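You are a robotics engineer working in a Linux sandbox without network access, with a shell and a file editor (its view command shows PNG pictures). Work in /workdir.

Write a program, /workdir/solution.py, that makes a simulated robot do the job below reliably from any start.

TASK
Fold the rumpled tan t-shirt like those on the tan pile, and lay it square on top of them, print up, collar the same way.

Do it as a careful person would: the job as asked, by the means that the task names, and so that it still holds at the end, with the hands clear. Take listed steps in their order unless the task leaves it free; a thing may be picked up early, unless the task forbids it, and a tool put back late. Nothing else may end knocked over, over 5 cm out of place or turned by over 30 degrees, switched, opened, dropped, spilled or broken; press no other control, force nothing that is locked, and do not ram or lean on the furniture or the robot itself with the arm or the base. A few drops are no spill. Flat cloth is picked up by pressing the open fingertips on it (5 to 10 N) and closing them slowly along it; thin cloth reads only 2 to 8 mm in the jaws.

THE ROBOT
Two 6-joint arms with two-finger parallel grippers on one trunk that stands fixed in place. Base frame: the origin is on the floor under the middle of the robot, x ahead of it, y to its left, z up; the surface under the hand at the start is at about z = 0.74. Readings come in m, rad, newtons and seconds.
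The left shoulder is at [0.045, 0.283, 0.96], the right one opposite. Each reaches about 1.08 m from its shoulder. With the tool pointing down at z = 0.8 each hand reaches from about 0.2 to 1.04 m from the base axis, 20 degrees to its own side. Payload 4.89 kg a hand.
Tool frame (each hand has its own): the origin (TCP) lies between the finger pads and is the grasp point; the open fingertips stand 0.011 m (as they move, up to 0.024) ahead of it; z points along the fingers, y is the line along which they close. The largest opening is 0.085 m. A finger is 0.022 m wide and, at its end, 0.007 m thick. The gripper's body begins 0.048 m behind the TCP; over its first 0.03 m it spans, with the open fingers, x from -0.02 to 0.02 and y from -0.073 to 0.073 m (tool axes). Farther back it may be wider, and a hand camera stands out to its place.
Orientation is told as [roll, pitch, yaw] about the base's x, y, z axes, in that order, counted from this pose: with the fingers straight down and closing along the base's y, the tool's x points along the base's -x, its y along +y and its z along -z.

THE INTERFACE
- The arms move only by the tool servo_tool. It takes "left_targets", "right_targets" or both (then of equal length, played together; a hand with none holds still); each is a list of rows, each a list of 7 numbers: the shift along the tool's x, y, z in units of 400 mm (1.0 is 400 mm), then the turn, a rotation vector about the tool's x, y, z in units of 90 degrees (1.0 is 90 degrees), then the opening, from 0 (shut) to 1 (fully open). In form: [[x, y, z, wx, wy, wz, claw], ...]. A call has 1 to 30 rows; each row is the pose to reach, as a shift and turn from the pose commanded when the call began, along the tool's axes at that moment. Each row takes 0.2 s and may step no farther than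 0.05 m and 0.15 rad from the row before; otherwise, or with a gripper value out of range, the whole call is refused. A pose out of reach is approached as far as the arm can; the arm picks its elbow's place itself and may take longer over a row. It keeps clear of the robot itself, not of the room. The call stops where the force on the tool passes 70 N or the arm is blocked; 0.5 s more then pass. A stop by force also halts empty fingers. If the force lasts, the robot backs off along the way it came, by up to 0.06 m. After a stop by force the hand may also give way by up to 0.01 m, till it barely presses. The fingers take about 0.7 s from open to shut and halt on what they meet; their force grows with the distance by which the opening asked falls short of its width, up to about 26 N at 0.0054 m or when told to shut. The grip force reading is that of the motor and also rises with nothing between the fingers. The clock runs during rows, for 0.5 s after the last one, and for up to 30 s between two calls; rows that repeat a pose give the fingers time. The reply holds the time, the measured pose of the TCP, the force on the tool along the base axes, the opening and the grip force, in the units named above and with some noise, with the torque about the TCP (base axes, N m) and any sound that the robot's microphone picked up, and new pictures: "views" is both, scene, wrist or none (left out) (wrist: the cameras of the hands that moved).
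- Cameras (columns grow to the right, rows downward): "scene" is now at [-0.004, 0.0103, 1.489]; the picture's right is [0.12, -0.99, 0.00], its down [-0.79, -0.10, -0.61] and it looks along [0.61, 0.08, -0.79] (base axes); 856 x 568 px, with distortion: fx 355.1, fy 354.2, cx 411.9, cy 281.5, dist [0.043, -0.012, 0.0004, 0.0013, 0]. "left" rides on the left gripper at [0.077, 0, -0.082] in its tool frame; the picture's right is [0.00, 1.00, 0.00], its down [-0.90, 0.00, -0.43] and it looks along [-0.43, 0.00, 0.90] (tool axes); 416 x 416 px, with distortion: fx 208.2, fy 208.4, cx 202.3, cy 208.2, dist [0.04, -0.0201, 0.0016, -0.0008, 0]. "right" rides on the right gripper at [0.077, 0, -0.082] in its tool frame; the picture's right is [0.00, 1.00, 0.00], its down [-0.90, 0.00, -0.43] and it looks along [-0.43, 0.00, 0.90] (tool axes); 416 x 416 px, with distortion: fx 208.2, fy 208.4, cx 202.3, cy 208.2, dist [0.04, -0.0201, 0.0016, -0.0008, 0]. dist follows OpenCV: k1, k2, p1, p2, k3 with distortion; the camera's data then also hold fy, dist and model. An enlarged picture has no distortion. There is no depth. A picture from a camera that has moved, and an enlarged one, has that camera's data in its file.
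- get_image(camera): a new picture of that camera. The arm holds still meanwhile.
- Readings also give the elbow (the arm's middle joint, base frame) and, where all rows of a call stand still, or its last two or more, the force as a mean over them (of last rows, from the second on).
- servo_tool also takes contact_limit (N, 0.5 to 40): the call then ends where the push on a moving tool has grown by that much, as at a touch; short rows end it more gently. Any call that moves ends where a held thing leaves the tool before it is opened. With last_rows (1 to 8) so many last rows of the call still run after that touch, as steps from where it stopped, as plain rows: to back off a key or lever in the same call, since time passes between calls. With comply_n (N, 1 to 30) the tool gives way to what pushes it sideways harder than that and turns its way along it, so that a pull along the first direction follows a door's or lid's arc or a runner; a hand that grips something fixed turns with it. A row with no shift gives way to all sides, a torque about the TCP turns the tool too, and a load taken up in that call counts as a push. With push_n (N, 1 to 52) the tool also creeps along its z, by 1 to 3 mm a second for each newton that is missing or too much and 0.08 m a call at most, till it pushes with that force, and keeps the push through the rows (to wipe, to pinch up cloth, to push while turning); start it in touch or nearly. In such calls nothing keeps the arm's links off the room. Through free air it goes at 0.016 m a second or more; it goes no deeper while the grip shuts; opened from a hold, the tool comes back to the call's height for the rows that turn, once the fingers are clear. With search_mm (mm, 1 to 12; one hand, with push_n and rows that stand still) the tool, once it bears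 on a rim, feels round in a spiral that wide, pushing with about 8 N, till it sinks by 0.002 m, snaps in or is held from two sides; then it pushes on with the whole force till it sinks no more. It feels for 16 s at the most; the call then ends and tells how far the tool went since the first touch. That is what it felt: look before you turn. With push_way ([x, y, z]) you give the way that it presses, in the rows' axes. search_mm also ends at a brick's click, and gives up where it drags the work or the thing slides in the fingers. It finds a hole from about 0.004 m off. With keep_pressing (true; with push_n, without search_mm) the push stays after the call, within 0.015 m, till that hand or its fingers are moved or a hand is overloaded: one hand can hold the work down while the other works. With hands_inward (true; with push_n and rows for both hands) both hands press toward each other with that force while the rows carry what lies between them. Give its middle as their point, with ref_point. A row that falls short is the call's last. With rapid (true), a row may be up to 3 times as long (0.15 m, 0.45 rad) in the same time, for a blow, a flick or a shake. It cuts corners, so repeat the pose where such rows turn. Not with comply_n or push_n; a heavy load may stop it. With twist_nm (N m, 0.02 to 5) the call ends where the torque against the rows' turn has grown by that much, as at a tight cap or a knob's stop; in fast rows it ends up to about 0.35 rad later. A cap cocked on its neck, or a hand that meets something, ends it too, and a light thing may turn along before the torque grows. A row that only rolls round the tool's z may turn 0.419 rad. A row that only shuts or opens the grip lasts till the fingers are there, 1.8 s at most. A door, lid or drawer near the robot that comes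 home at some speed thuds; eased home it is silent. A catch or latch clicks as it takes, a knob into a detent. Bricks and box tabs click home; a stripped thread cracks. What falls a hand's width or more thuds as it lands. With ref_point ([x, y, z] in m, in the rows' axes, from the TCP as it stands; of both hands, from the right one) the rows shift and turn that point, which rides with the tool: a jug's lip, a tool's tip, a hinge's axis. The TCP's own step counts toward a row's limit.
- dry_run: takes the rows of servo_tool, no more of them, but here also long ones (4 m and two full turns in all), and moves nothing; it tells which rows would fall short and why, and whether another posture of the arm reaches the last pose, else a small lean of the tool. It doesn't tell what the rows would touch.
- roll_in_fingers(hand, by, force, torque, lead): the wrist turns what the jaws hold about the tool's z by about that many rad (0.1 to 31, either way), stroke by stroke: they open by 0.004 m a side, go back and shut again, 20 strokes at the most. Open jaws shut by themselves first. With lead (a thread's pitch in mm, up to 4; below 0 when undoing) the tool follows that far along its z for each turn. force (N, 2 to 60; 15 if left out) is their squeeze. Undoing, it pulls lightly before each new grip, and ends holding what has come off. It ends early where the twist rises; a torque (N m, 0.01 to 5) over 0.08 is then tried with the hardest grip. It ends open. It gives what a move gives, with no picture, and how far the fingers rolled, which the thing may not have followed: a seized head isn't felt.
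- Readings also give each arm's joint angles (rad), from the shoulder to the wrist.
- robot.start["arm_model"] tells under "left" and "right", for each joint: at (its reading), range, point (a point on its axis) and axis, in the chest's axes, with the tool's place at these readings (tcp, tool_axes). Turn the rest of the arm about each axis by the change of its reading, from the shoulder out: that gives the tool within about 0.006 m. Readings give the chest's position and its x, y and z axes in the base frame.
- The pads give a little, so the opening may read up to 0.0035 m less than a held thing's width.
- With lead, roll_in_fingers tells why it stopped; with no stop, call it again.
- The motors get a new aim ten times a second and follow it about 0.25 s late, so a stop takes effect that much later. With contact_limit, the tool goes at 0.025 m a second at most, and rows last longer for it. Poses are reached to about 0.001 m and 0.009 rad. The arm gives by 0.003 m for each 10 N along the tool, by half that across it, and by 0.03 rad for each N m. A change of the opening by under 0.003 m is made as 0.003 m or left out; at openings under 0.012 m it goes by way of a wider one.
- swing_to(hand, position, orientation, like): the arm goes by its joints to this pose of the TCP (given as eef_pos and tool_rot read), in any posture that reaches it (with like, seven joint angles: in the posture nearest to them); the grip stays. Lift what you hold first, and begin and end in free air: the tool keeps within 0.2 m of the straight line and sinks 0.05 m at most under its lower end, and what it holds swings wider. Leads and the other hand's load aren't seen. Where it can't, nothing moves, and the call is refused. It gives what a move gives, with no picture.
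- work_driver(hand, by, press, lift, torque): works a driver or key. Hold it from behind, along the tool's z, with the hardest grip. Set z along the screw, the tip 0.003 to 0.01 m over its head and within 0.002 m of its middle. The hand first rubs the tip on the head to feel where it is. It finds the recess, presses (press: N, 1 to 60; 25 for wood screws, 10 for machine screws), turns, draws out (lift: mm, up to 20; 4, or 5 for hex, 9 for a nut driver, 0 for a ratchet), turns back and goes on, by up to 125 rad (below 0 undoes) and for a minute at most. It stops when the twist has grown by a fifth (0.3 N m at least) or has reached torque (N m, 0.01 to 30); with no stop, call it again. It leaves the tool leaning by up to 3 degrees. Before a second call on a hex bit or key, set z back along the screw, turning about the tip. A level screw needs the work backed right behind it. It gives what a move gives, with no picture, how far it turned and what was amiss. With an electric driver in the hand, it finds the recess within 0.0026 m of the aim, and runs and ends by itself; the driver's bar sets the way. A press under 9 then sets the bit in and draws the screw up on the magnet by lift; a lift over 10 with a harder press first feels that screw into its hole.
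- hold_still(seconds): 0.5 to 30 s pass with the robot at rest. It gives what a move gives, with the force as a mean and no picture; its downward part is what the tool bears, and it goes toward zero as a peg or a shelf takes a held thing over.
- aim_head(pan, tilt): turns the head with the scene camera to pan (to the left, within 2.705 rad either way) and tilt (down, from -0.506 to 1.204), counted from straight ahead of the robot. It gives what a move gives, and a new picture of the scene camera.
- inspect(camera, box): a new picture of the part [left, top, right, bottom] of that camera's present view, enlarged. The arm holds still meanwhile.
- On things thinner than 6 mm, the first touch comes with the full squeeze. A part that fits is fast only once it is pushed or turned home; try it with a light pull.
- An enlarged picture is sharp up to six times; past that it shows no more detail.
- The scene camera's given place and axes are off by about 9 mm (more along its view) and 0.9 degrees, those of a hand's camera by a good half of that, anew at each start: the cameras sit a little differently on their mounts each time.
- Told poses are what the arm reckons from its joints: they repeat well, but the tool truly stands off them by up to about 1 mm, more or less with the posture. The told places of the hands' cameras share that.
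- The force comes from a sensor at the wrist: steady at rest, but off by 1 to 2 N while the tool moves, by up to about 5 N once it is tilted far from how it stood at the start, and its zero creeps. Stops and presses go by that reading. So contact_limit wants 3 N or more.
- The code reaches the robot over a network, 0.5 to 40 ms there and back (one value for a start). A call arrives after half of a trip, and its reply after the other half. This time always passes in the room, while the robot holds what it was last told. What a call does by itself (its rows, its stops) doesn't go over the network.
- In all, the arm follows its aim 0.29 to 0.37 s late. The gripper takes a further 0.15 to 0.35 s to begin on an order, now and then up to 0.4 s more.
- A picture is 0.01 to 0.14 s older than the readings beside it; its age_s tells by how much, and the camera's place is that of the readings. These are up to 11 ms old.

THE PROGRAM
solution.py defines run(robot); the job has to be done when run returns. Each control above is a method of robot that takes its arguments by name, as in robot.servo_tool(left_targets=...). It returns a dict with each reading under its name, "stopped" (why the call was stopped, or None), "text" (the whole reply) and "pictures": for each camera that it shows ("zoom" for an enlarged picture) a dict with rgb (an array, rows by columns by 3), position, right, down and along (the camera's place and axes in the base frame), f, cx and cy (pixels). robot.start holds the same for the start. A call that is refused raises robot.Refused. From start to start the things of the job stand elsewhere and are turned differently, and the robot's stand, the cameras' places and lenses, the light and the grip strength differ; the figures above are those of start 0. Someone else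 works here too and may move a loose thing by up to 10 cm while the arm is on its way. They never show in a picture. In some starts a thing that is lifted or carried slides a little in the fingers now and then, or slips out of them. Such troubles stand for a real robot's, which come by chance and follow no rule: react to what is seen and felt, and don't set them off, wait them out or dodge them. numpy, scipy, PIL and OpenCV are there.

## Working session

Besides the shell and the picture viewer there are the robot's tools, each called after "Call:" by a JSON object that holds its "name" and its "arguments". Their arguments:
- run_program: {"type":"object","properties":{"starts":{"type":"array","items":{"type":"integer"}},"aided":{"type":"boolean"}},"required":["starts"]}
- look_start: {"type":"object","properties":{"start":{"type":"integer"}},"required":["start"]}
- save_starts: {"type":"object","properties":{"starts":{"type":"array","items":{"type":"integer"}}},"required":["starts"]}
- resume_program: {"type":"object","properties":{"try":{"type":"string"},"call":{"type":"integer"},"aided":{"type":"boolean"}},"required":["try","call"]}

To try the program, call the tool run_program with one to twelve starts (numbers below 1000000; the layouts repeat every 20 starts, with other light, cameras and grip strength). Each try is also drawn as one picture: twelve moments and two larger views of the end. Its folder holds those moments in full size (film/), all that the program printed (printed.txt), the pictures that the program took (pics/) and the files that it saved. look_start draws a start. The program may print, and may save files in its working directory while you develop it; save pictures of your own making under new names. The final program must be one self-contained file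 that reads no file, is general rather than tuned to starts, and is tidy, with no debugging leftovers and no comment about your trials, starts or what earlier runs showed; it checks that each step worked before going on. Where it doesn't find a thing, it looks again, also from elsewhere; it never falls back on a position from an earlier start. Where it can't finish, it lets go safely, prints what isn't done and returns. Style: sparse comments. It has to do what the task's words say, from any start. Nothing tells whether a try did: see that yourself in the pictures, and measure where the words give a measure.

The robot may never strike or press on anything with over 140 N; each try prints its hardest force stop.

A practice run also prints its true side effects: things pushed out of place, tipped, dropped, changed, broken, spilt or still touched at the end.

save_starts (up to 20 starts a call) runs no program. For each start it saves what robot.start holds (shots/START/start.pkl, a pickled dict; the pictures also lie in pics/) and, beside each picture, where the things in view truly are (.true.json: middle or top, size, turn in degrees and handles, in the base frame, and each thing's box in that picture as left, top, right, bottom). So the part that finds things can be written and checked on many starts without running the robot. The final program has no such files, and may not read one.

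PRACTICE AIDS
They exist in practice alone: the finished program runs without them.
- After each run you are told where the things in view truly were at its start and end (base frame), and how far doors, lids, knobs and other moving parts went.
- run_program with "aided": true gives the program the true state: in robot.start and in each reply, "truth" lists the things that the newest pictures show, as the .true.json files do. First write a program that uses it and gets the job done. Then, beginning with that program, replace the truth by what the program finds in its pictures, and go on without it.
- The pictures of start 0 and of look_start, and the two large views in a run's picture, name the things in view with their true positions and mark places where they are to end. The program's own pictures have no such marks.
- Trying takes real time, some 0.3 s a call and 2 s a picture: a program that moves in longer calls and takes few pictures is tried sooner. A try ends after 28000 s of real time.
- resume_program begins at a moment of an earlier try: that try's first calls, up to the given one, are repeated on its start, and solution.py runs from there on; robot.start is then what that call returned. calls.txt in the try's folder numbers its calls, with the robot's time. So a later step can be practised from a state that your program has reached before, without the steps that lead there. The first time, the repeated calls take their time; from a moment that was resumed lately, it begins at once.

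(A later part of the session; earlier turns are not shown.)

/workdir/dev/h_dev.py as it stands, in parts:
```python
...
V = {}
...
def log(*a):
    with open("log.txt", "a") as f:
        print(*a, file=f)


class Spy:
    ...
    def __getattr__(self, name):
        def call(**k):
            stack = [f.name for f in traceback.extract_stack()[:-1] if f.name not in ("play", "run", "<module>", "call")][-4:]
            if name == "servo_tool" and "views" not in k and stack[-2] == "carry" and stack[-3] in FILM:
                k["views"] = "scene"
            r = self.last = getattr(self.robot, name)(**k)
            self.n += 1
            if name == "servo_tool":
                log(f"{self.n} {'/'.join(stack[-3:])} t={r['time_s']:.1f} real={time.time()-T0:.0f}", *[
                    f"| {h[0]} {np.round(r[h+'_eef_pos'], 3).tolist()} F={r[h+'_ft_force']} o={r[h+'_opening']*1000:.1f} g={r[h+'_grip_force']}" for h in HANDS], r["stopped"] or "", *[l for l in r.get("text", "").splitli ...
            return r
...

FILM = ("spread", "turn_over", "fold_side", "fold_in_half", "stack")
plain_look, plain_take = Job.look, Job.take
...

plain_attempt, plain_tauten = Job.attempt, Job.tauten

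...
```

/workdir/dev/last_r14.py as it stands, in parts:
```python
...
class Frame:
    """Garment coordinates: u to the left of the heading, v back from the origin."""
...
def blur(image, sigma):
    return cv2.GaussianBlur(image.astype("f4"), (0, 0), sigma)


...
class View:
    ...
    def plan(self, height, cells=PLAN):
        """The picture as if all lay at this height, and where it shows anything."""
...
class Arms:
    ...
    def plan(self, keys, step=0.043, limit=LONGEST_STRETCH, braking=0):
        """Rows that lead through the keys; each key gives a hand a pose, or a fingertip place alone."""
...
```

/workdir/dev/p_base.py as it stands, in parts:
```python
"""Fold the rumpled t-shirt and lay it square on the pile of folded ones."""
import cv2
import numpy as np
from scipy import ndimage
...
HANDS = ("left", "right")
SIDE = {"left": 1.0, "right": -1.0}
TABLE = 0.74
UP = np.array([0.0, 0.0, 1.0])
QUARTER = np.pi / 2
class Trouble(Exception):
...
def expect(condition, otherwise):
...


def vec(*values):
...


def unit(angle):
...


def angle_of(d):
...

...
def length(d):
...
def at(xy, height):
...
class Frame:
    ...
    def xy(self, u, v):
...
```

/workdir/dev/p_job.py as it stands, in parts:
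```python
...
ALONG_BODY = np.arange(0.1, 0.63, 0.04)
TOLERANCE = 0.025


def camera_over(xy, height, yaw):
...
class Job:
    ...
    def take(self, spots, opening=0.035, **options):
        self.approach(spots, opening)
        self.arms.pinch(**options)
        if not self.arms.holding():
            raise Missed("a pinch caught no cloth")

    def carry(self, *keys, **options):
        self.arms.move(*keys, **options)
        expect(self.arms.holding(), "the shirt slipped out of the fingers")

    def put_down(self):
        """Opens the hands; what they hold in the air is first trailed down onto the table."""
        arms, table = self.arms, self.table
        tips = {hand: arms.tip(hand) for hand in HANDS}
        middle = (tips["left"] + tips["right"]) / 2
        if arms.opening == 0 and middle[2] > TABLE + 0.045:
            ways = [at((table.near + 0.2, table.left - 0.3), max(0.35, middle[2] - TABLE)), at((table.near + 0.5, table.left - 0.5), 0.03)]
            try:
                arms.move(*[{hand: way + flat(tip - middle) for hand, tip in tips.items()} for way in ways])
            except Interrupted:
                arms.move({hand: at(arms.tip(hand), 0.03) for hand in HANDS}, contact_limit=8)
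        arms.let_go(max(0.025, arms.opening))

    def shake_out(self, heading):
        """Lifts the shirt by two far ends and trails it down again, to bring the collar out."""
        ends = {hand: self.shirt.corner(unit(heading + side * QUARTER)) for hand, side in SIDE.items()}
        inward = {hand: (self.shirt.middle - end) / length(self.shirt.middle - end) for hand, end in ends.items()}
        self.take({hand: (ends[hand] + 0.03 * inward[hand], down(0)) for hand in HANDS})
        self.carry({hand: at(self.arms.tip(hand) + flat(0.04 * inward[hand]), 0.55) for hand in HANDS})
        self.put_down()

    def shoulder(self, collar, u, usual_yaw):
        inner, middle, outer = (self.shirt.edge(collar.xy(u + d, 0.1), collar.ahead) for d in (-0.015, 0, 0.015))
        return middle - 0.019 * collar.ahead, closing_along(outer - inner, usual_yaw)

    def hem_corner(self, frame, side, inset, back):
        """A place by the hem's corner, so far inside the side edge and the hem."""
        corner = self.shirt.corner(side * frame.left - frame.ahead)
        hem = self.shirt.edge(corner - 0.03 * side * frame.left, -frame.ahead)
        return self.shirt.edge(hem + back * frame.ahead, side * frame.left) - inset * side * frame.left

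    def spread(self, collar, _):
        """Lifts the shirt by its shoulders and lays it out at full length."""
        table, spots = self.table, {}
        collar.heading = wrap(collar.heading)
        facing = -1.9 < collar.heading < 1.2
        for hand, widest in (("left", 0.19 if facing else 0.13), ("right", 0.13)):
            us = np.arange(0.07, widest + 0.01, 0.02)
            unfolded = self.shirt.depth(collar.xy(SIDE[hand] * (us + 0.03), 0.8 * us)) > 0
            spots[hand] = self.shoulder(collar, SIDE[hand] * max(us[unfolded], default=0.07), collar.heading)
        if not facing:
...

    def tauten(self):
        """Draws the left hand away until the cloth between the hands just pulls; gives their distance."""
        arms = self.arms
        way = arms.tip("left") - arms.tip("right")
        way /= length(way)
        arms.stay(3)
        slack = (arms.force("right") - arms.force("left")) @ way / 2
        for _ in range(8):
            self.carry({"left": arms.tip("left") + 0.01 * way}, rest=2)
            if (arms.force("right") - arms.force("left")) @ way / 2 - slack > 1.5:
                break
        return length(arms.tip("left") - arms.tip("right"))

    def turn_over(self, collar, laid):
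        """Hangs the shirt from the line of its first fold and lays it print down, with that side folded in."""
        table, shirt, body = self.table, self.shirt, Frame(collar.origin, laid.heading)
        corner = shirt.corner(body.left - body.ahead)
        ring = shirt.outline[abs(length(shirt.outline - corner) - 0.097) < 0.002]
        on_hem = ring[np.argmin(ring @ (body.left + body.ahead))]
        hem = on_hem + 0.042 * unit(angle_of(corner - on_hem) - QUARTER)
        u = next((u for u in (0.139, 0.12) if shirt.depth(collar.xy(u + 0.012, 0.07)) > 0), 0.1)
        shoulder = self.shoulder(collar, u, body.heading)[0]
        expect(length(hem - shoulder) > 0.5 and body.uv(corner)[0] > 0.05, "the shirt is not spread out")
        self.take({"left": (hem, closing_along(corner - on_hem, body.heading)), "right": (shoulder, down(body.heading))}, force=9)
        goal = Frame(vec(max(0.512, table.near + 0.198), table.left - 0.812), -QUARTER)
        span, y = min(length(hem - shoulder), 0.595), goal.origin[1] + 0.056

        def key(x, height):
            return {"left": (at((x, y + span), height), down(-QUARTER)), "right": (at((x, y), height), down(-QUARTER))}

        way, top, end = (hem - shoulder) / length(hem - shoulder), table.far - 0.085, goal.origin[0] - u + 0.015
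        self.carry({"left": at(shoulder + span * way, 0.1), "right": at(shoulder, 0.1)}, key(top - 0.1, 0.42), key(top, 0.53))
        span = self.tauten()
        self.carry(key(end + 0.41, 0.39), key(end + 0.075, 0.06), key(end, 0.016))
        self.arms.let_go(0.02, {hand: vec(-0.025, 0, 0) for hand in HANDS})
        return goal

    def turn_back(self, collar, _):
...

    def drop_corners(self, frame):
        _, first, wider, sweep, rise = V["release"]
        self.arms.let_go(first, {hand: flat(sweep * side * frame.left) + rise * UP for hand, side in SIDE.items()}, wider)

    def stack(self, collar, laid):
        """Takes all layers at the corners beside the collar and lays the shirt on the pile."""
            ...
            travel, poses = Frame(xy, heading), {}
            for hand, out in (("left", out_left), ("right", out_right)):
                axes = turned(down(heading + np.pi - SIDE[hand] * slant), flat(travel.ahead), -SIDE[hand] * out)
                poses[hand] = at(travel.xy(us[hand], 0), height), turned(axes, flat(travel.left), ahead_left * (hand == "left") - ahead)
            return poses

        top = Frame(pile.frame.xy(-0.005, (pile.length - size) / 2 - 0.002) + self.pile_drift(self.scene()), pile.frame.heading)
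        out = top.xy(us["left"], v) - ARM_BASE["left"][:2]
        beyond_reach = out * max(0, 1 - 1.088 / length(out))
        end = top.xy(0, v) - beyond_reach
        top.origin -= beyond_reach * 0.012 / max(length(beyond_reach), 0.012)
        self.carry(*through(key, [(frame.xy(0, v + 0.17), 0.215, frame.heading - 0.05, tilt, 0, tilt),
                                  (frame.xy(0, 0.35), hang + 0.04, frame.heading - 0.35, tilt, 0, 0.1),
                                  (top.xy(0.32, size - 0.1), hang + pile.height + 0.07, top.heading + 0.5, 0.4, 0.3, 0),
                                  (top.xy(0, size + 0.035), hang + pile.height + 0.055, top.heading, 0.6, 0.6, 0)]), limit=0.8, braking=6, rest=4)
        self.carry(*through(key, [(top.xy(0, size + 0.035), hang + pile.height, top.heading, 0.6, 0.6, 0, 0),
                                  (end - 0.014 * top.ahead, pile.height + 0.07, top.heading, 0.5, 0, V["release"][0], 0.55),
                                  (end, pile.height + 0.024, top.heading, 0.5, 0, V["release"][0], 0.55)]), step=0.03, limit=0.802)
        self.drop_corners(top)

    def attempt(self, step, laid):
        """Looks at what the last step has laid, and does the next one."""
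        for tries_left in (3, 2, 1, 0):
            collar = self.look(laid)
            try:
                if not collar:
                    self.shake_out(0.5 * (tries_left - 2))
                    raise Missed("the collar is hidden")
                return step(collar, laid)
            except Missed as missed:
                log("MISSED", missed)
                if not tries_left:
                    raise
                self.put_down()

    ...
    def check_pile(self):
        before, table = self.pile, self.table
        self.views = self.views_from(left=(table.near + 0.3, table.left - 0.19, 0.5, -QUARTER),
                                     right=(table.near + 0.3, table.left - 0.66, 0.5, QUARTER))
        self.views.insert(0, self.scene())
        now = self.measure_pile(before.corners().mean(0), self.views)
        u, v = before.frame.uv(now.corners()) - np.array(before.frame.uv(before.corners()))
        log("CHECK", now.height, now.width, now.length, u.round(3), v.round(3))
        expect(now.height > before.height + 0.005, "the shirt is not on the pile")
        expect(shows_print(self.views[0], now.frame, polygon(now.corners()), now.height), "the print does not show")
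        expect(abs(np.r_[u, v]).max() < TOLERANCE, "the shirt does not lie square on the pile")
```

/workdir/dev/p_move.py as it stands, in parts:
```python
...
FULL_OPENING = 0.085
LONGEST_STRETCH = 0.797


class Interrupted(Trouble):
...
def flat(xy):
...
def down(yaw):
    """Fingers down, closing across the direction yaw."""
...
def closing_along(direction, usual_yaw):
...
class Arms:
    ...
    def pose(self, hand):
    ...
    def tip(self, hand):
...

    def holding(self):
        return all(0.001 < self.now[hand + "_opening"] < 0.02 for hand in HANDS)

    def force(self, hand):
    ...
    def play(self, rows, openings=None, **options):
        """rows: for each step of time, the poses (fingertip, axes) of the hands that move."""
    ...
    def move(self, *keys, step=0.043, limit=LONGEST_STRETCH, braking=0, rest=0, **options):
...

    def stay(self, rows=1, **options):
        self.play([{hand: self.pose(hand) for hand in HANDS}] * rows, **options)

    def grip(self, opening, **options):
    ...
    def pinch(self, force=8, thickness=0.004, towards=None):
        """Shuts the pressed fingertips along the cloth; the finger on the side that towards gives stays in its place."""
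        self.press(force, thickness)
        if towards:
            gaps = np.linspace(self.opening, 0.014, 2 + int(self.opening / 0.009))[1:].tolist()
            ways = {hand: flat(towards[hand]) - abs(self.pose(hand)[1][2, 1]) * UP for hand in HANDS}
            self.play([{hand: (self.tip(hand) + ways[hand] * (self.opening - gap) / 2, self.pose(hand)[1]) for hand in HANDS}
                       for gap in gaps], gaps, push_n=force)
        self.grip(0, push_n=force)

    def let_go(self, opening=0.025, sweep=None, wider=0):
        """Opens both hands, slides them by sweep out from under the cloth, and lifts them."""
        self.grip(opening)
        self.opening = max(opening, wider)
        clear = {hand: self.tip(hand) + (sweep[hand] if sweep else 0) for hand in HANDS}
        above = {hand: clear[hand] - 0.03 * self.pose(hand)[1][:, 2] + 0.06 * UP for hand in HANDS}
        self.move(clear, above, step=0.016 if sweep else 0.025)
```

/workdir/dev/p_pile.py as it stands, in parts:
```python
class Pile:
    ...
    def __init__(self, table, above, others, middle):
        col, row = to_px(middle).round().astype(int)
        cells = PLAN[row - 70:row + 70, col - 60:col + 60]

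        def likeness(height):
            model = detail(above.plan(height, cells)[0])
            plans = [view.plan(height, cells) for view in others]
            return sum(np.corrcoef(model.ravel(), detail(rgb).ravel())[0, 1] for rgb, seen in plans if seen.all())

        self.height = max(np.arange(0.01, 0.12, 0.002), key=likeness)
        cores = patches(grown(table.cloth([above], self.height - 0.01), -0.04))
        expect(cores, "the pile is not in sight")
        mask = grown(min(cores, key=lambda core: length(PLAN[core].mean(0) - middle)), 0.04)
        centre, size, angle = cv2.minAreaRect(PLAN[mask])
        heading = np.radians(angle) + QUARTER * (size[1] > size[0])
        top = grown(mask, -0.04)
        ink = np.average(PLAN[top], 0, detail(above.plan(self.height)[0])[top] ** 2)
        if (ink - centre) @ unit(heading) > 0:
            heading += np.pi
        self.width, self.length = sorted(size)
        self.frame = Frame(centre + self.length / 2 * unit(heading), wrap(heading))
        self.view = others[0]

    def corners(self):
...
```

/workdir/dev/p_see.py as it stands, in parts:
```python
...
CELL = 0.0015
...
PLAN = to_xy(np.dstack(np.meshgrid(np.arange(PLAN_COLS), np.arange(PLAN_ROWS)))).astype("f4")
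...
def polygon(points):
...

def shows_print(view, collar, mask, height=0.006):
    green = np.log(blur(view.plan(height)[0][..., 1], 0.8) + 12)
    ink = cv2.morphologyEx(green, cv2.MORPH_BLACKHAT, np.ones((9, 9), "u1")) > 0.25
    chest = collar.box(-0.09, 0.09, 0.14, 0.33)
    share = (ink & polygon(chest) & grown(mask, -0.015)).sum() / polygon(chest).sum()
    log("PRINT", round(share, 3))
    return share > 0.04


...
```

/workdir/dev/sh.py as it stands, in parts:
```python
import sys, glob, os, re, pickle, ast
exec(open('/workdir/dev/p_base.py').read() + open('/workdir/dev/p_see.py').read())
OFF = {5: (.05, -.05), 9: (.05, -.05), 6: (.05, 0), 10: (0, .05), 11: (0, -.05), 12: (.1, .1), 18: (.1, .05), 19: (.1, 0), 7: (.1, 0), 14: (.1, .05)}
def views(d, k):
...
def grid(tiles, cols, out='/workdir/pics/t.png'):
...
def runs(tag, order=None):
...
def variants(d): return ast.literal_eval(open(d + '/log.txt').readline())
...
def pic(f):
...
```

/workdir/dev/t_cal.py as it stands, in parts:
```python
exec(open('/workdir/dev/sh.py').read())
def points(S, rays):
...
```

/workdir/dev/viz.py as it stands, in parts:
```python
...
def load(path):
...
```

```bash
cd /workdir && for n in 129 125 131 127 123; do echo == $n; grep -E "^PILE|^HELD" runs/019_start$n/log.txt | cut -c1-250; grep -E "stack/carry|drop_corners|let_go/grip" runs/019_start$n/log.txt | tail -4 | cut -c1-230; done; tail -5 runs/019_start129/printed.txt; ls runs/019_start129/pics | tail -22 | grep png
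```

```text
== 129
PILE 0.03 0.28839749097824097 0.35992732644081116 [ 0.73912169 -0.60697279] 0.006249963142400894 TABLE 0.3240000009536743 1.0154999494552612 0.3869999945163727
HELD (np.float64(0.10021183260937434), np.float64(0.1076082515657138)) (np.float64(-0.08627363653372218), np.float64(0.1043505510357696)) size 0.37600000000000056
68 stack/carry/move t=174.7 real=2079 | l [0.343, -0.49, 1.11] F=[-1.7, -0.7, -2.0] o=7.7 g=15.5 | r [0.334, -0.695, 1.118] F=[-0.3, 0.6, -0.7] o=7.7 g=22.1 
69 stack/carry/move t=179.0 real=2180 | l [0.622, -0.486, 0.809] F=[-1.0, -0.9, 7.5] o=8.1 g=16.2 | r [0.628, -0.698, 0.815] F=[-2.0, -0.2, 4.1] o=7.7 g=21.8 
70 let_go/grip/stay t=181.9 real=2239 | l [0.622, -0.486, 0.81] F=[0.1, 0.5, 1.4] o=30.4 g=0.1 | r [0.627, -0.698, 0.816] F=[-0.8, 0.4, 0.3] o=29.5 g=0.0 
71 drop_corners/let_go/move t=184.1 real=2261 | l [0.605, -0.443, 0.889] F=[0.1, 0.0, 1.3] o=45.6 g=0.1 | r [0.613, -0.732, 0.908] F=[-0.9, 0.2, -0.5] o=45.0 g=0.1 
== 125
PILE 0.032 0.2890366315841675 0.3569687008857727 [ 0.73810342 -0.60503971] 0.024091419193453145 TABLE 0.3240000009536743 1.0154999494552612 0.3824999928474426
HELD (np.float64(0.09360418125580523), np.float64(0.10700581275812424)) (np.float64(-0.08787919696825172), np.float64(0.10525534037203071)) size 0.36900000000000055
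68 stack/carry/move t=180.1 real=2077 | l [0.344, -0.5, 1.104] F=[2.3, -1.9, -2.0] o=7.6 g=15.0 | r [0.338, -0.699, 1.113] F=[-0.1, 0.5, -0.8] o=10.7 g=15.0 
69 stack/carry/move t=184.0 real=2180 | l [0.615, -0.489, 0.81] F=[-1.7, -1.8, 4.8] o=7.6 g=15.1 | r [0.626, -0.706, 0.814] F=[-3.0, 0.3, 3.4] o=10.7 g=15.2 
70 let_go/grip/stay t=186.4 real=2231 | l [0.615, -0.489, 0.811] F=[-0.2, 0.0, -0.5] o=27.5 g=0.0 | r [0.625, -0.707, 0.814] F=[-1.5, -0.2, -0.1] o=27.5 g=0.1 
71 drop_corners/let_go/move t=188.4 real=2256 | l [0.598, -0.451, 0.894] F=[0.0, 0.4, -0.4] o=40.3 g=0.0 | r [0.614, -0.743, 0.905] F=[-1.0, -0.5, -0.6] o=39.7 g=0.0 
== 131
PILE 0.032 0.28784695267677307 0.35768434405326843 [ 0.68708334 -0.60799803] 0.023804709096159726 TABLE 0.27149999141693115 0.9660000205039978 0.3840000033378601
HELD (np.float64(0.09465105036696403), np.float64(0.09899447271579717)) (np.float64(-0.09865680873416485), np.float64(0.09711397117650616)) size 0.3630000000000006
69 stack/carry/move t=165.3 real=1957 | l [0.302, -0.511, 1.106] F=[0.7, 0.6, -0.2] o=6.7 g=22.3 | r [0.297, -0.722, 1.115] F=[0.0, -0.1, -0.2] o=5.6 g=30.2 
70 stack/carry/move t=169.2 real=2072 | l [0.576, -0.503, 0.81] F=[-3.1, 0.6, 8.4] o=7.2 g=23.1 | r [0.585, -0.728, 0.815] F=[-2.2, 1.1, 4.9] o=5.6 g=30.3 
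71 let_go/grip/stay t=172.1 real=2137 | l [0.575, -0.503, 0.812] F=[-1.3, 1.1, 1.5] o=30.1 g=0.0 | r [0.585, -0.728, 0.814] F=[-0.6, 0.5, 1.9] o=30.4 g=0.0 
72 drop_corners/let_go/move t=174.1 real=2170 | l [0.559, -0.476, 0.89] F=[-0.5, 0.9, 0.9] o=49.9 g=0.0 | r [0.571, -0.749, 0.906] F=[-0.1, 1.0, 0.9] o=50.4 g=0.0 
== 127
PILE 0.034 0.28995800018310547 0.35993123054504395 [ 0.79125102 -0.55502683] 0.035699008622239514 TABLE 0.375 1.0755000114440918 0.4320000112056732
HELD (np.float64(0.09152655926037574), np.float64(0.10478241371211286)) (np.float64(-0.09647778938112624), np.float64(0.10361292198148049)) size 0.3770000000000006
79 stack/carry/move t=207.3 real=2245 | l [0.395, -0.463, 1.117] F=[-1.5, 1.7, -1.1] o=7.2 g=26.9 | r [0.389, -0.667, 1.127] F=[0.3, 0.1, -0.8] o=7.6 g=26.3 
80 stack/carry/move t=211.5 real=2337 | l [0.678, -0.449, 0.813] F=[-0.4, 0.7, 0.3] o=7.2 g=26.5 | r [0.688, -0.671, 0.815] F=[0.0, 0.9, 4.2] o=7.6 g=27.0 
81 let_go/grip/stay t=213.8 real=2373 | l [0.678, -0.449, 0.814] F=[0.3, 1.1, -4.6] o=28.4 g=0.1 | r [0.688, -0.672, 0.814] F=[1.1, 0.8, 2.2] o=27.6 g=0.0 
82 drop_corners/let_go/move t=216.2 real=2393 | l [0.659, -0.396, 0.909] F=[-0.3, 0.1, -5.1] o=40.4 g=0.0 | r [0.677, -0.724, 0.92] F=[0.9, 0.9, 1.3] o=39.6 g=0.1 
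== 123
PILE 0.034 0.2889555096626282 0.36033931374549866 [ 0.69189705 -0.55662467] 0.0175414868445114 TABLE 0.2759999930858612 0.972000002861023 0.4350000023841858
HELD (np.float64(0.09531243128784637), np.float64(0.10238082859746386)) (np.float64(-0.09389330107370789), np.float64(0.09942507783501194)) size 0.3680000000000006
69 stack/carry/move t=180.7 real=1993 | l [0.304, -0.458, 1.112] F=[0.2, -1.1, 1.8] o=7.5 g=34.4 | r [0.296, -0.665, 1.119] F=[0.2, 0.6, -0.8] o=6.5 g=30.9 
70 stack/carry/move t=184.7 real=2099 | l [0.584, -0.456, 0.817] F=[-2.1, -1.2, 4.5] o=7.1 g=34.2 | r [0.587, -0.669, 0.816] F=[-1.6, -0.8, 2.9] o=6.5 g=30.6 
71 let_go/grip/stay t=186.1 real=2134 | l [0.584, -0.456, 0.815] F=[-0.5, -1.2, 2.2] o=30.3 g=0.0 | r [0.587, -0.669, 0.814] F=[-0.2, -0.6, 0.0] o=30.3 g=0.0 
72 drop_corners/let_go/move t=188.2 real=2162 | l [0.57, -0.435, 0.907] F=[-0.1, -1.2, 2.0] o=50.3 g=0.1 | r [0.573, -0.69, 0.908] F=[0.1, -0.6, -0.5] o=50.3 g=0.1 
083_scene.png
084_scene.png
085_scene.png
088_left.png
088_right.png
090_left.png
090_right.png
091_zoom.png
092_right.png
093_right.png
095_right.png
```

```bash
cd /workdir && cat > /tmp/m.py <<'E'
exec(open('/workdir/dev/sh.py').read())
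def chest(view,h,frame,margin):
    u,v=np.meshgrid(np.arange(-0.09-margin,0.09+margin,CELL),np.arange(0.13-margin,0.33+margin,CELL))
    return np.log(blur(view.plan(h,frame.xy(u,v).astype('f4'))[0][...,1],2)+12)
for d in runs('015')+runs('017')+runs('019'):
    if not os.path.exists(d+'/look_end.pkl'): continue
    T=open(d+'/log.txt').read()
    m=re.search(r'PILE (\S+) \S+ \S+ \[ ?(\S+) +(\S+) *\] (\S+)',T); c=re.search(r'CHECK (\S+)',T)
    if not c: continue
    n=int(re.search(r'(\d+) measure_pile',T).group(1))
    L=pickle.load(open(d+'/look_end.pkl','rb'))
    f=sorted(glob.glob(d+'/pics/*_right.png')); f=[x for x in f if int(os.path.basename(x)[:3])==n][0]
    b=View('right',pic(f),L['mounts']['right']); a=views(d,'end')[1]
    fr=Frame((float(m[2]),float(m[3])),float(m[4]))
    fit=cv2.matchTemplate(chest(a,float(c[1]),fr,.03),chest(b,float(m[1]),fr,0),cv2.TM_CCOEFF_NORMED)
    flip=cv2.matchTemplate(chest(a,float(c[1]),fr,.03)[::-1,::-1].copy(),chest(b,float(m[1]),fr,0),cv2.TM_CCOEFF_NORMED)
    print(d[-12:].replace('_start',' '),round(fit.max(),2),round(flip.max(),2),((np.array(cv2.minMaxLoc(fit)[3])-20)*1.5).round(),end=' | ')
E
python /tmp/m.py
```

```text
/015 84 0.33 0.27 [ -2. -30.] | /015 85 0.36 0.14 [ 16. -30.] | /015 87 0.5 0.08 [-30.  30.] | /015 88 0.33 0.4 [  6. -24.] | /015 89 0.34 0.37 [ 30. -21.] | /015 91 0.23 0.3 [-30.  30.] | /015 93 0.4 0.24 [ -6. -30.] | /015 95 0.28 0.42 [ 16. -30.] | /015 99 0.28 0.41 [ 30. -22.] | 017 100 0.47 0.15 [30. 30.] | 017 101 0.46 0.14 [ 21. -28.] | 017 104 0.23 0.47 [ 2. -9.] | 017 105 0.41 0.02 [30. 30.] | 017 107 0.19 0.23 [30. 30.] | 017 109 0.24 0.02 [ 30. -30.] | 017 110 0.38 -0.05 [30. 30.] | 017 111 0.53 0.11 [30. 30.] | 017 112 0.51 0.24 [30. 30.] | 017 113 0.46 0.21 [30. 30.] | 017 114 0.24 0.15 [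 30. -30.] | 017 118 0.67 0.18 [30. 30.] | 019 120 0.73 0.44 [ 2. -4.] | 019 121 0.47 0.24 [-30.  30.] | 019 123 0.4 0.33 [  9. -18.] | 019 125 0.28 0.43 [ 18. -14.] | 019 127 0.27 0.39 [ 14. -24.] | 019 129 0.32 0.43 [ 30. -18.] | 019 130 0.37 0.23 [ 22. -22.] | 019 131 0.46 0.26 [30. 30.] | 019 132 0.5 0.24 [-30.  30.] | 019 134 0.51 0.27 [-30.  30.] | 019 138 0.36 0.19 [30. 30.] | 
```

```bash
cd /workdir && ls runs/019_start123/pics | grep png | head -16 | tr '\n' ' '; python - <<'E'
import json,glob
for f in sorted(glob.glob('/workdir/runs/019_start123/pics/00*_right.json')):
    j=json.load(open(f)); print(f[-14:], j['position'])
E
```

```text
000_left.png 000_right.png 000_scene.png 001_scene.png 002_left.png 002_right.png 003_zoom.png 004_left.png 004_right.png 005_left.png 005_right.png 007_left.png 007_right.png 008_right.png 010_left.png 010_right.png 000_right.json [0.532, -0.3086, 1.1427]
002_right.json [0.401, -0.2805, 1.2392]
004_right.json [0.5682, -0.3175, 1.1003]
005_right.json [0.6712, -0.5487, 1.1587]
007_right.json [0.4932, -0.4433, 1.0996]
008_right.json [0.5089, -0.6157, 1.2389]
```

```bash
cd /workdir && sed -i "s|f=\[x for x in f if int(os.path.basename(x)\[:3\])==n\]\[0\]|f=f[5]|" /tmp/m.py && python /tmp/m.py
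```

```text
/015 84 0.8 0.5 [ -3. -12.] | /015 85 0.59 0.47 [-3. -4.] | /015 87 0.74 0.57 [-2. -9.] | /015 88 0.79 0.48 [ 3. -6.] | /015 89 0.8 0.67 [10.  0.] | /015 91 0.6 0.4 [ 12. -12.] | /015 93 0.79 0.56 [-10. -10.] | /015 95 0.85 0.38 [10. -9.] | /015 99 0.74 0.42 [ 6. -2.] | 017 100 0.46 0.36 [-26. -15.] | 017 101 0.65 0.39 [-14.  -3.] | 017 104 0.85 0.52 [ 2. -6.] | 017 105 0.34 0.37 [-26.  -9.] | 017 107 0.52 0.29 [-9. -4.] | 017 109 0.64 0.35 [ 4. -6.] | 017 110 0.7 0.22 [-24.  -6.] | 017 111 0.65 0.44 [-22.  -8.] | 017 112 0.77 0.55 [-27.  -8.] | 017 113 0.78 0.49 [-12.  -6.] | 017 114 0.28 0.5 [ 30. -30.] | 017 118 0.84 0.58 [ -8. -10.] | 019 120 0.85 0.53 [ 2. -3.] | 019 121 0.84 0.56 [-3. -8.] | 019 123 0.9 0.44 [ 8. -8.] | 019 125 0.85 0.58 [14.  9.] | 019 127 0.9 0.53 [10. -2.] | 019 129 0.78 0.56 [24.  4.] | 019 130 0.84 0.53 [-3.  2.] | 019 131 0.66 0.47 [2. 0.] | 019 132 0.71 0.35 [2. 0.] | 019 134 0.79 0.46 [2. 0.] | 019 138 0.63 0.43 [-2. -2.] | 
```

```bash
cd /workdir && cat > /tmp/a.py <<'E'
exec(open('/workdir/dev/sh.py').read())
T=[]
for d in runs('019',[120,125,134,121,127,130,129,132,123,131,138]):
    v=views(d,'end')
    im=np.vstack([v[2].picture['rgb'][20:250,30:390],v[3].picture['rgb'][20:250,30:390]])[...,::-1].astype('f4')
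    im=np.clip(im*min(2,200/np.percentile(im[...,1],90)),0,255).astype('u1')
    cv2.putText(im,d[-3:]+' '+str(variants(d)['release'][3]),(4,15),0,.5,(0,255,255)); T.append(im)
grid(T,4)
E
python /tmp/a.py
```

```text
(no output)
```

View /workdir/pics/t.png

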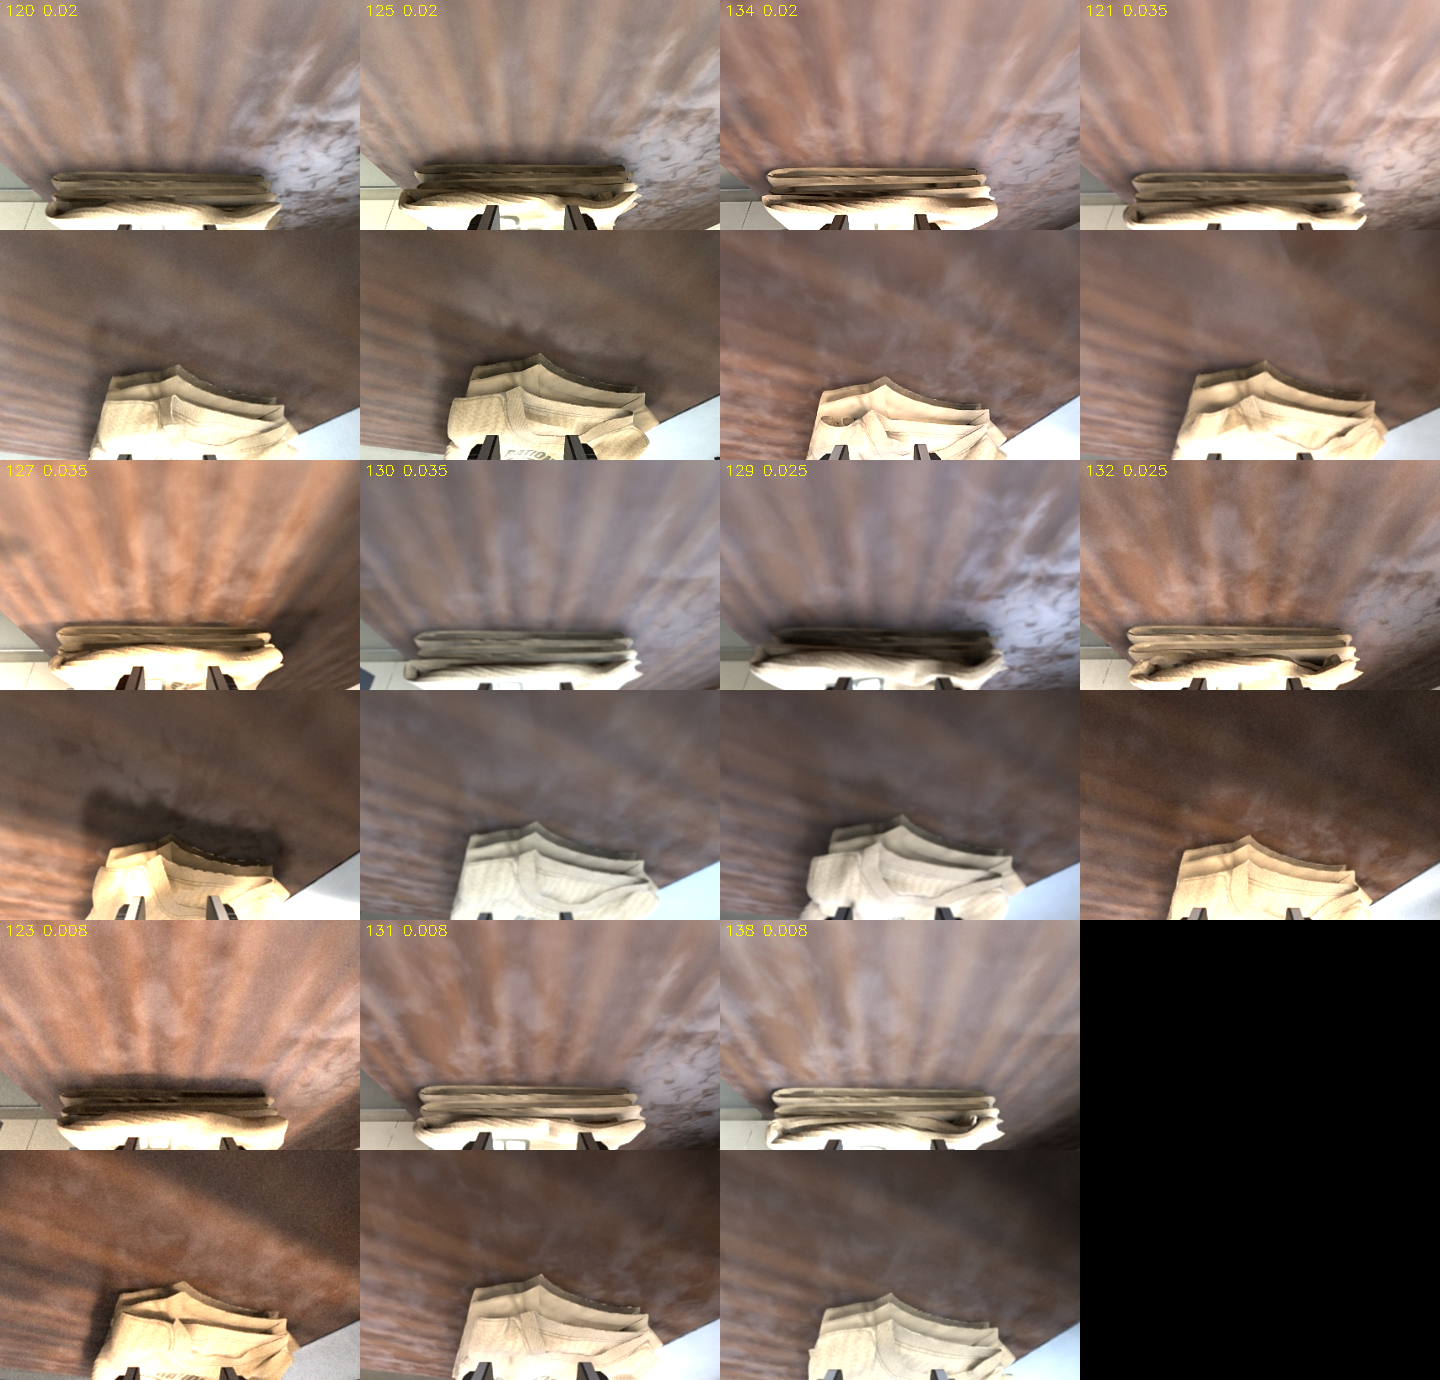

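```bash
cd /workdir && for f in job move pile see run; do cp dev/p_$f.py dev/old14_$f.py; done && python - <<'E'
def sub(f,a,b):
    s=open(f).read(); assert s.count(a)==1,(f,a,s.count(a)); open(f,'w').write(s.replace(a,b))
M,J,P,S,B='dev/p_move.py','dev/p_job.py','dev/p_pile.py','dev/p_see.py','dev/p_base.py'
sub(B,'import cv2\n','from contextlib import suppress\n\nimport cv2\n')
sub(M,'LONGEST_STRETCH = 0.797\n','LONGEST_STRETCH = 0.797\nFIRM_GRIP = 8.5\n')
sub(M,'''    def holding(self):
        return all(0.001 < self.now[hand + "_opening"] < 0.02 for hand in HANDS)
''','''    def holding(self):
        return tuple(hand for hand in HANDS if 0.001 < self.now[hand + "_opening"] < 0.02)
''')
sub(M,'''    def stay(self, rows=1, **options):
        self.play([{hand: self.pose(hand) for hand in HANDS}] * rows, **options)
''','''    def stay(self, rows=1, hands=HANDS, **options):
        self.play([{hand: self.pose(hand) for hand in hands}] * rows, **options)
''')
sub(M,'''        self.grip(0, push_n=force)

''','''        self.grip(0, push_n=force)
        self.tighten()

    def tighten(self):
        """Cloth gives way after the fingers have halted on it, so a slack grip is eased and shut anew."""
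        for _ in range(2):
            slack = [hand for hand in self.holding() if self.now[hand + "_grip_force"] < FIRM_GRIP]
            if slack:
                self.grip(max(0.006, *(self.now[hand + "_opening"] + 0.001 for hand in slack)), hands=slack)
                self.grip(0, hands=slack)

''')
sub(M,'''        """Opens both hands, slides them by sweep out from under the cloth, and lifts them."""
        self.grip(opening)
        self.opening = max(opening, wider)
        clear = {hand: self.tip(hand) + (sweep[hand] if sweep else 0) for hand in HANDS}
        above = {hand: clear[hand] - 0.03 * self.pose(hand)[1][:, 2] + 0.06 * UP for hand in HANDS}
''','''        """Opens the hands, slides each by its sweep out from under the cloth, and lifts them."""
        hands = sweep or HANDS
        self.grip(opening, hands=hands)
        self.opening = max(opening, wider)
        clear = {hand: self.tip(hand) + (sweep[hand] if sweep else 0) for hand in hands}
        above = {hand: clear[hand] - 0.03 * self.pose(hand)[1][:, 2] + 0.06 * UP for hand in hands}
''')
sub(J,'        if not self.arms.holding():\n','        if self.arms.holding() != HANDS:\n')
sub(J,'expect(self.arms.holding(), ','expect(self.arms.holding() == HANDS, ')
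s=open(J).read()
a,b=s.index('    def put_down(self):'),s.index('    def shoulder(self')
s=s[:a]+'''    def put_down(self):
        """Opens the hands; what they hold is first lowered, and trailed onto the table if it hangs."""
        arms, tips = self.arms, {hand: self.arms.tip(hand) for hand in HANDS}
        holding = arms.holding() if arms.opening == 0 else ()
        if any(tips[hand][2] > TABLE + 0.2 for hand in holding):
            middle, centre = np.mean([tips[hand] for hand in holding], 0), vec(self.table.near + 0.33, self.table.left - 0.41)
            way = vec(0.2, -0.09 if holding == HANDS else -0.27)
            with suppress(Interrupted):
                arms.move({hand: tip + flat(centre - way - middle[:2]) for hand, tip in tips.items()},
                          {hand: at(centre + way + (tip - middle)[:2], 0.03 if hand in holding else 0.25) for hand, tip in tips.items()})
        high = [hand for hand in holding if arms.tip(hand)[2] > TABLE + 0.045]
        if high:
            with suppress(Interrupted):
                arms.move({hand: at(arms.tip(hand), 0.03) for hand in high}, contact_limit=8)
        arms.let_go(max(0.025, arms.opening))

    def tauten(self, stride, widest):
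        """Draws the left hand away until the cloth between the hands just pulls; gives their distance."""
        arms = self.arms
        way = arms.tip("left") - arms.tip("right")
        strides, way = int((widest - length(way)) / stride), way / length(way)
        arms.stay(3)
        slack = (arms.force("right") - arms.force("left")) @ way / 2
        for _ in range(strides):
            self.carry({"left": arms.tip("left") + stride * way}, rest=2)
            if (arms.force("right") - arms.force("left")) @ way / 2 - slack > 1.5:
                break
        return length(arms.tip("left") - arms.tip("right"))

    def lay_crosswise(self, x, y, span, stride, widest):
        """Hangs the shirt taut between the hands and trails it toward the robot, till the right hand is at x, y."""
        def key(x, height):
            return {"left": (at((x, y + span), height), down(-QUARTER)), "right": (at((x, y), height), down(-QUARTER))}

        way, top = self.arms.tip("left") - self.arms.tip("right"), self.table.far - 0.085
        first = at(self.arms.tip("right"), 0.1)
        self.carry({"left": first + span * flat(way) / length(way[:2]), "right": first}, key(top - 0.1, 0.42), key(top, 0.53))
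        span = self.tauten(stride, widest)
        self.carry(key(x + 0.41, 0.39), key(x + 0.075, 0.06), key(x, 0.016))
        self.arms.let_go(0.02, {hand: vec(-0.025, 0, 0) for hand in HANDS})

    def shake_out(self, nth):
        """Stretches the shirt between two of its corners and lays it down again, to bring the collar out."""
        shirt, ring = self.shirt, self.shirt.outline[::4]
        ends = ring[list(np.unravel_index(length(ring[:, None] - ring).argmax(), (len(ring), len(ring))))]
        aside = abs((ring - ends[0]) @ unit(angle_of(ends[1] - ends[0]) + QUARTER))
        if aside.max() > 0.22:
            ends[nth % 2] = ring[aside.argmax()]
        spots = {}
        for hand, end in zip(HANDS, sorted(ends, key=lambda end: -end[1])):
            inward = unit(angle_of(PLAN[shirt.mask & (length(PLAN - end) < 0.06)].mean(0) - end))
            spots[hand] = end + 0.025 * inward, closing_along(inward, -0.8)
        self.take(spots)
        span = np.clip(length(spots["left"][0] - spots["right"][0]) - 0.03, 0.25, 0.6)
        self.lay_crosswise(max(0.38, self.table.near + 0.09), self.table.left - 0.77, span, 0.02, 0.74)

'''+s[b:]
a,b=s.index('    def tauten(self):'),s.index('    def turn_over(self')
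s=s[:a]+s[b:]
a,b=s.index('        span, y = min(length(hem - shoulder), 0.595)'),s.index('        return goal\n')
s=s[:a]+'''        span = min(length(hem - shoulder), 0.595)
        self.lay_crosswise(goal.origin[0] - u + 0.015, goal.origin[1] + 0.056, span, 0.01, span + 0.085)
'''+s[b:]
open(J,'w').write(s)
sub(J,'''    def drop_corners(self, frame):
        _, first, wider, sweep, rise = V["release"]
        self.arms.let_go(first, {hand: flat(sweep * side * frame.left) + rise * UP for hand, side in SIDE.items()}, wider)
''','''    def drop_corners(self, frame, pull=0):
        """Lets go of the corners; with pull, the right hand stays on and first draws the cloth so far its way."""
        arms, sweep = self.arms, {"left": flat(0.01 * frame.left) + 0.01 * UP, "right": flat(-0.016 * frame.left) + 0.01 * UP}
        if pull > 0.006:
            arms.let_go(0.03, {"left": sweep.pop("left")}, 0.05)
            arms.opening = 0
            arms.move({"right": arms.tip("right") - flat(pull * frame.left)}, step=0.01)
        arms.let_go(0.03, sweep, 0.05)
''')
sub(J,'''        beyond_reach = out * max(0, 1 - 1.088 / length(out))
        end = top.xy(0, v) - beyond_reach
        top.origin -= beyond_reach * 0.012 / max(length(beyond_reach), 0.012)
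''','''        short = out * max(0, 1 - LEFT_REACH / length(out))
        end = top.xy(0, v) - short
        top.origin -= 0.5 * (short @ top.ahead) * top.ahead
        log("SHORT", short)
''')
sub(J,'TOLERANCE = 0.025\n','TOLERANCE = 0.025\nLEFT_REACH = 1.088\n')
s=open(J).read().replace('V["release"][0]','0.45'); open(J,'w').write(s)
sub(J,'        self.drop_corners(top)\n','        self.drop_corners(top, -V["pull"] * short @ top.left)\n')
sub(J,'self.shake_out(0.5 * (tries_left - 2))','self.shake_out(tries_left)')
sub(J,'''        expect(shows_print(self.views[0], now.frame, polygon(now.corners()), now.height), "the print does not show")
''','''        fit = cv2.matchTemplate(now.chest(before.frame, 0.03), before.chest(before.frame, 0), cv2.TM_CCOEFF_NORMED)
        log("CHECK print", fit.max(), (np.array(cv2.minMaxLoc(fit)[3]) - 20) * 1.5)
        expect(fit.max() > 0.55, "the print does not lie like that of the pile")
''')
sub(P,'        self.view = others[0]\n','        self.above, self.view = above, others[0]\n')
s=open(P).read()+'''
    def chest(self, frame, margin):
        """The picture of the part where the print belongs."""
        u, v = np.meshgrid(np.arange(-0.09 - margin, 0.09 + margin, CELL), np.arange(0.13 - margin, 0.33 + margin, CELL))
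        return np.log(blur(self.above.plan(self.height, frame.xy(u, v))[0][..., 1], 2) + 12)
'''; open(P,'w').write(s)
sub(S,'def shows_print(view, collar, mask, height=0.006):\n    green = np.log(blur(view.plan(height)[0]','def shows_print(view, collar, mask):\n    green = np.log(blur(view.plan(0.006)[0]')
H='dev/h_dev.py'
s=open(H).read()
a=s.index('def tauten(self):')
s=s[:a]+'''plain_carry = Job.carry


def carry(self, *keys, **options):
    names = [f.name for f in traceback.extract_stack()]
    fail = V.get("fail")
    if isinstance(fail, list) and fail[0] in names:
        fail[1] -= 1
        if fail[1] == 0:
            V["fail"] = None
            for hand in fail[2:]:
                for claw in (0.03, 0):
                    self.arms.play([{hand: self.arms.pose(hand)}], [claw])
            raise Trouble("injected drop")
    return plain_carry(self, *keys, **options)


Job.attempt, Job.carry = attempt, carry
'''
s=s.replace('plain_attempt, plain_tauten = Job.attempt, Job.tauten','plain_attempt = Job.attempt').replace('FILM = ("spread", "turn_over",','FILM = ("spread", "lay_crosswise",').replace('"<module>", "call")][-4:]','"<module>", "call", "carry")][-4:]')
s=s.replace('''            if name == "servo_tool" and "views" not in k and stack[-2] == "carry" and stack[-3] in FILM:''','''            if name == "servo_tool" and "views" not in k and stack[-1] == "move" and stack[-2] in FILM:''')
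open(H,'w').write(s)
E
cat dev/fake2.py | head -80
```

```text
import sys, pickle, os, numpy as np, importlib.util, types
sys.path.insert(0, '/workdir/dev')
from scipy.spatial.transform import Rotation as Rot
import kin
spec = importlib.util.spec_from_file_location('sol', '/workdir/solution.py'); m = importlib.util.module_from_spec(spec); spec.loader.exec_module(m)
OFF = {5: (.05, -.05), 9: (.05, -.05), 6: (.05, 0), 10: (0, .05), 11: (0, -.05), 12: (.1, .1), 18: (.1, .05), 19: (.1, 0), 7: (.1, 0)}
VERB = '-v' in sys.argv
class Fake:
    Refused = RuntimeError
    def __init__(self, n):
        self.start = pickle.load(open(f'/workdir/shots/{n}/start.pkl', 'rb')); self.s = dict(self.start); self.n = 0
        self.P = {h: (np.array(self.s[h+'_eef_pos']), kin.ori()) for h in kin.HANDS}; self.q6 = {}
    def servo_tool(self, **k):
        self.n += 1; rows = {}; self.s = dict(self.s)
        for h in kin.HANDS:
            t = k.get(h + '_targets')
            if t:
                p, R = self.P[h]; rows[h] = [(p + R @ np.array(r[:3]) * .4, R @ Rot.from_rotvec(np.array(r[3:6]) * np.pi / 2).as_matrix()) for r in t]
                for a, b in zip([(p, R)] + rows[h], rows[h]):
                    if np.linalg.norm(a[0]-b[0]) > .0485 or Rot.from_matrix(a[1].T @ b[1]).magnitude() > .14: print('  STEP', self.n, h, np.linalg.norm(a[0]-b[0]), Rot.from_matrix(a[1].T @ b[1]).magnitude())
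                n = len(t); self.s[h+'_opening'] = max(t[-1][6] * .085, .004)
        worst = (9,); st = q6 = 0; q5 = 9; lean = 0; mn = 9
        for i in range(n):
            for h in rows: self.P[h] = rows[h][i]
            L = {h: kin.links(h, *self.P[h]) for h in kin.HANDS}
            worst = min(worst, kin.clear(L['left'][0], L['right'][0]) + (i,)); st = max(st, *[L[h][1] for h in L]); q6 = max(q6, *[abs(L[h][2]) for h in L])
            mn = min(mn, *[L[h][1] for h in L]); q5 = min(q5, *[np.sin(L[h][3]) for h in L])
        import traceback
        where = '/'.join([f.name for f in traceback.extract_stack() if f.name not in ('play', 'run', '<module>', 'call', 'servo_tool', 'move', 'travel', 'wrapped', 'carry')][-2:])
        if VERB or worst[0] < 0.04 or st > 0.806 or q6 > 2.85 or q5 < .4 or mn < .16: print(f'  {self.n} {where} n={n} clear {worst[0]:.3f} {worst[1:]} st {mn:.3f}..{st:.3f} q6 {q6:.2f} sinq5 {q5:.2f}', *[f'{self.P[h][0].round(2)} {np.degrees(np.arccos(min(1,-self.P[h][1][2,2]))):.0f}' for h in kin.HANDS])
        self.s['time_s'] += n * .2 + .5
        for h in kin.HANDS:
            p, R = self.P[h]
            self.s[h+'_ft_force'] = [0, 0, k.get('push_n', 0)]
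            self.s[h+'_eef_pos'] = list(p); self.s[h+'_tool_rot'] = list(Rot.from_matrix(R @ kin.DOWN).as_euler('xyz'))
        if 'tauten' in where:
            self.pull = getattr(self, 'pull', 0) + .35; self.s['right_ft_force'] = [0, self.pull**2, 0]
        return self.s
    def aim_head(self, **k): return self.s
    def inspect(self, **k): return {'pictures': {'zoom': self.start['pictures']['scene']}}
TOP = [(0, .018), (.04, .014), (.06, .009), (.079, 0), (.088, .01), (.098, .019), (.125, .032), (.14, .037)]
FULL = TOP + [(.205, .07), (.36, .19), (.29, .3), (.235, .27), (.235, .688)]
def shape(frame, left, right):
    u, v = np.array(left + [(-a, b) for a, b in right[::-1]]).T
    return m.Shape(m.polygon(frame.xy(u, v)))
os.makedirs('/tmp/fake', exist_ok=True); os.chdir('/tmp/fake')
import json
for n in map(int, [a for a in sys.argv[1:] if a != '-v']):
    d = np.array(OFF.get(n, (0, 0))); print('start', n, d)
    t = [t for t in json.load(open(f'/workdir/shots/{n}/pics/000_scene.true.json'))['things'] if t['name'] == 'tan t-shirt'][0]
    a, c = np.array(t['own_corners'][2:4]); yaw = np.arctan2(-(c - a)[0], (c - a)[1]) - 0.045
    table = types.SimpleNamespace(near=.27+d[0], far=.977+d[0], left=.437+d[1], right=-.762+d[1], cloth=lambda v, *a, **k: state['shape'].mask & (len(v) > 2), bears=lambda p: True, tone=lambda v, h: (state["shape"].mask * 0., state['shape'].mask | True))
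    if not hasattr(m, 'P0'): m.P0 = m.Pile
    pile = object.__new__(m.P0); pile.__dict__.update(height=.034, width=.287, length=.357, frame=m.Frame(d + (.689, -.56), 0.015), view=None)
    m.Pile = lambda *a: pile; m.drift = lambda *a: np.zeros(2); m.shows_print = lambda *a: state['print']
    state = {'shape': shape(m.Frame(np.array(t['neck'][:2]) + .017 * m.unit(yaw), yaw), FULL[:-1] + [(.2, .35)], FULL[:-1] + [(.2, .35)])}
    m.fit_mounts = lambda views: {c: np.zeros(6) for c in m.CAMERAS}; m.Table = lambda v: table
    def find_pile(self, *a): self.pile = self.measure_pile(d + (.516, -.563), None)
    m.Job.find_pile = find_pile
    if not hasattr(m, 'orig'): m.orig = {k: getattr(m.Job, k) for k in m.FILM}
    S = TOP[:-1] + [(.132, .035), (.132, .688)]; Q = S[:-1] + [(.135, .37)]
    for name, (l, r) in zip(m.FILM, ((FULL, FULL), (FULL, S), (S, S), (Q, Q))):
        def wrapped(self, *a, name=name, l=l, r=r):
            f = m.orig[name](self, *a); state['shape'] = shape(f, l, r); state['print'] = name == 'fold_in_half'; return f
        setattr(m.Job, name, wrapped)
    if not hasattr(m, 'dn'): m.dn = m.Job.draw_nearer
    def dn(self, frame, size):
        m.dn(self, frame, size); state['shape'] = shape(m.Frame(frame.xy(0, .135), frame.heading), Q, Q)
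    m.Job.draw_nearer = dn
    f = Fake(n); m.run(f); os.system('grep -E "TROUBLE|MISSED" log.txt; grep REACH log.txt | tail -1; rm log.txt'); print('  time', round(f.s['time_s']), 'calls', f.n)
```

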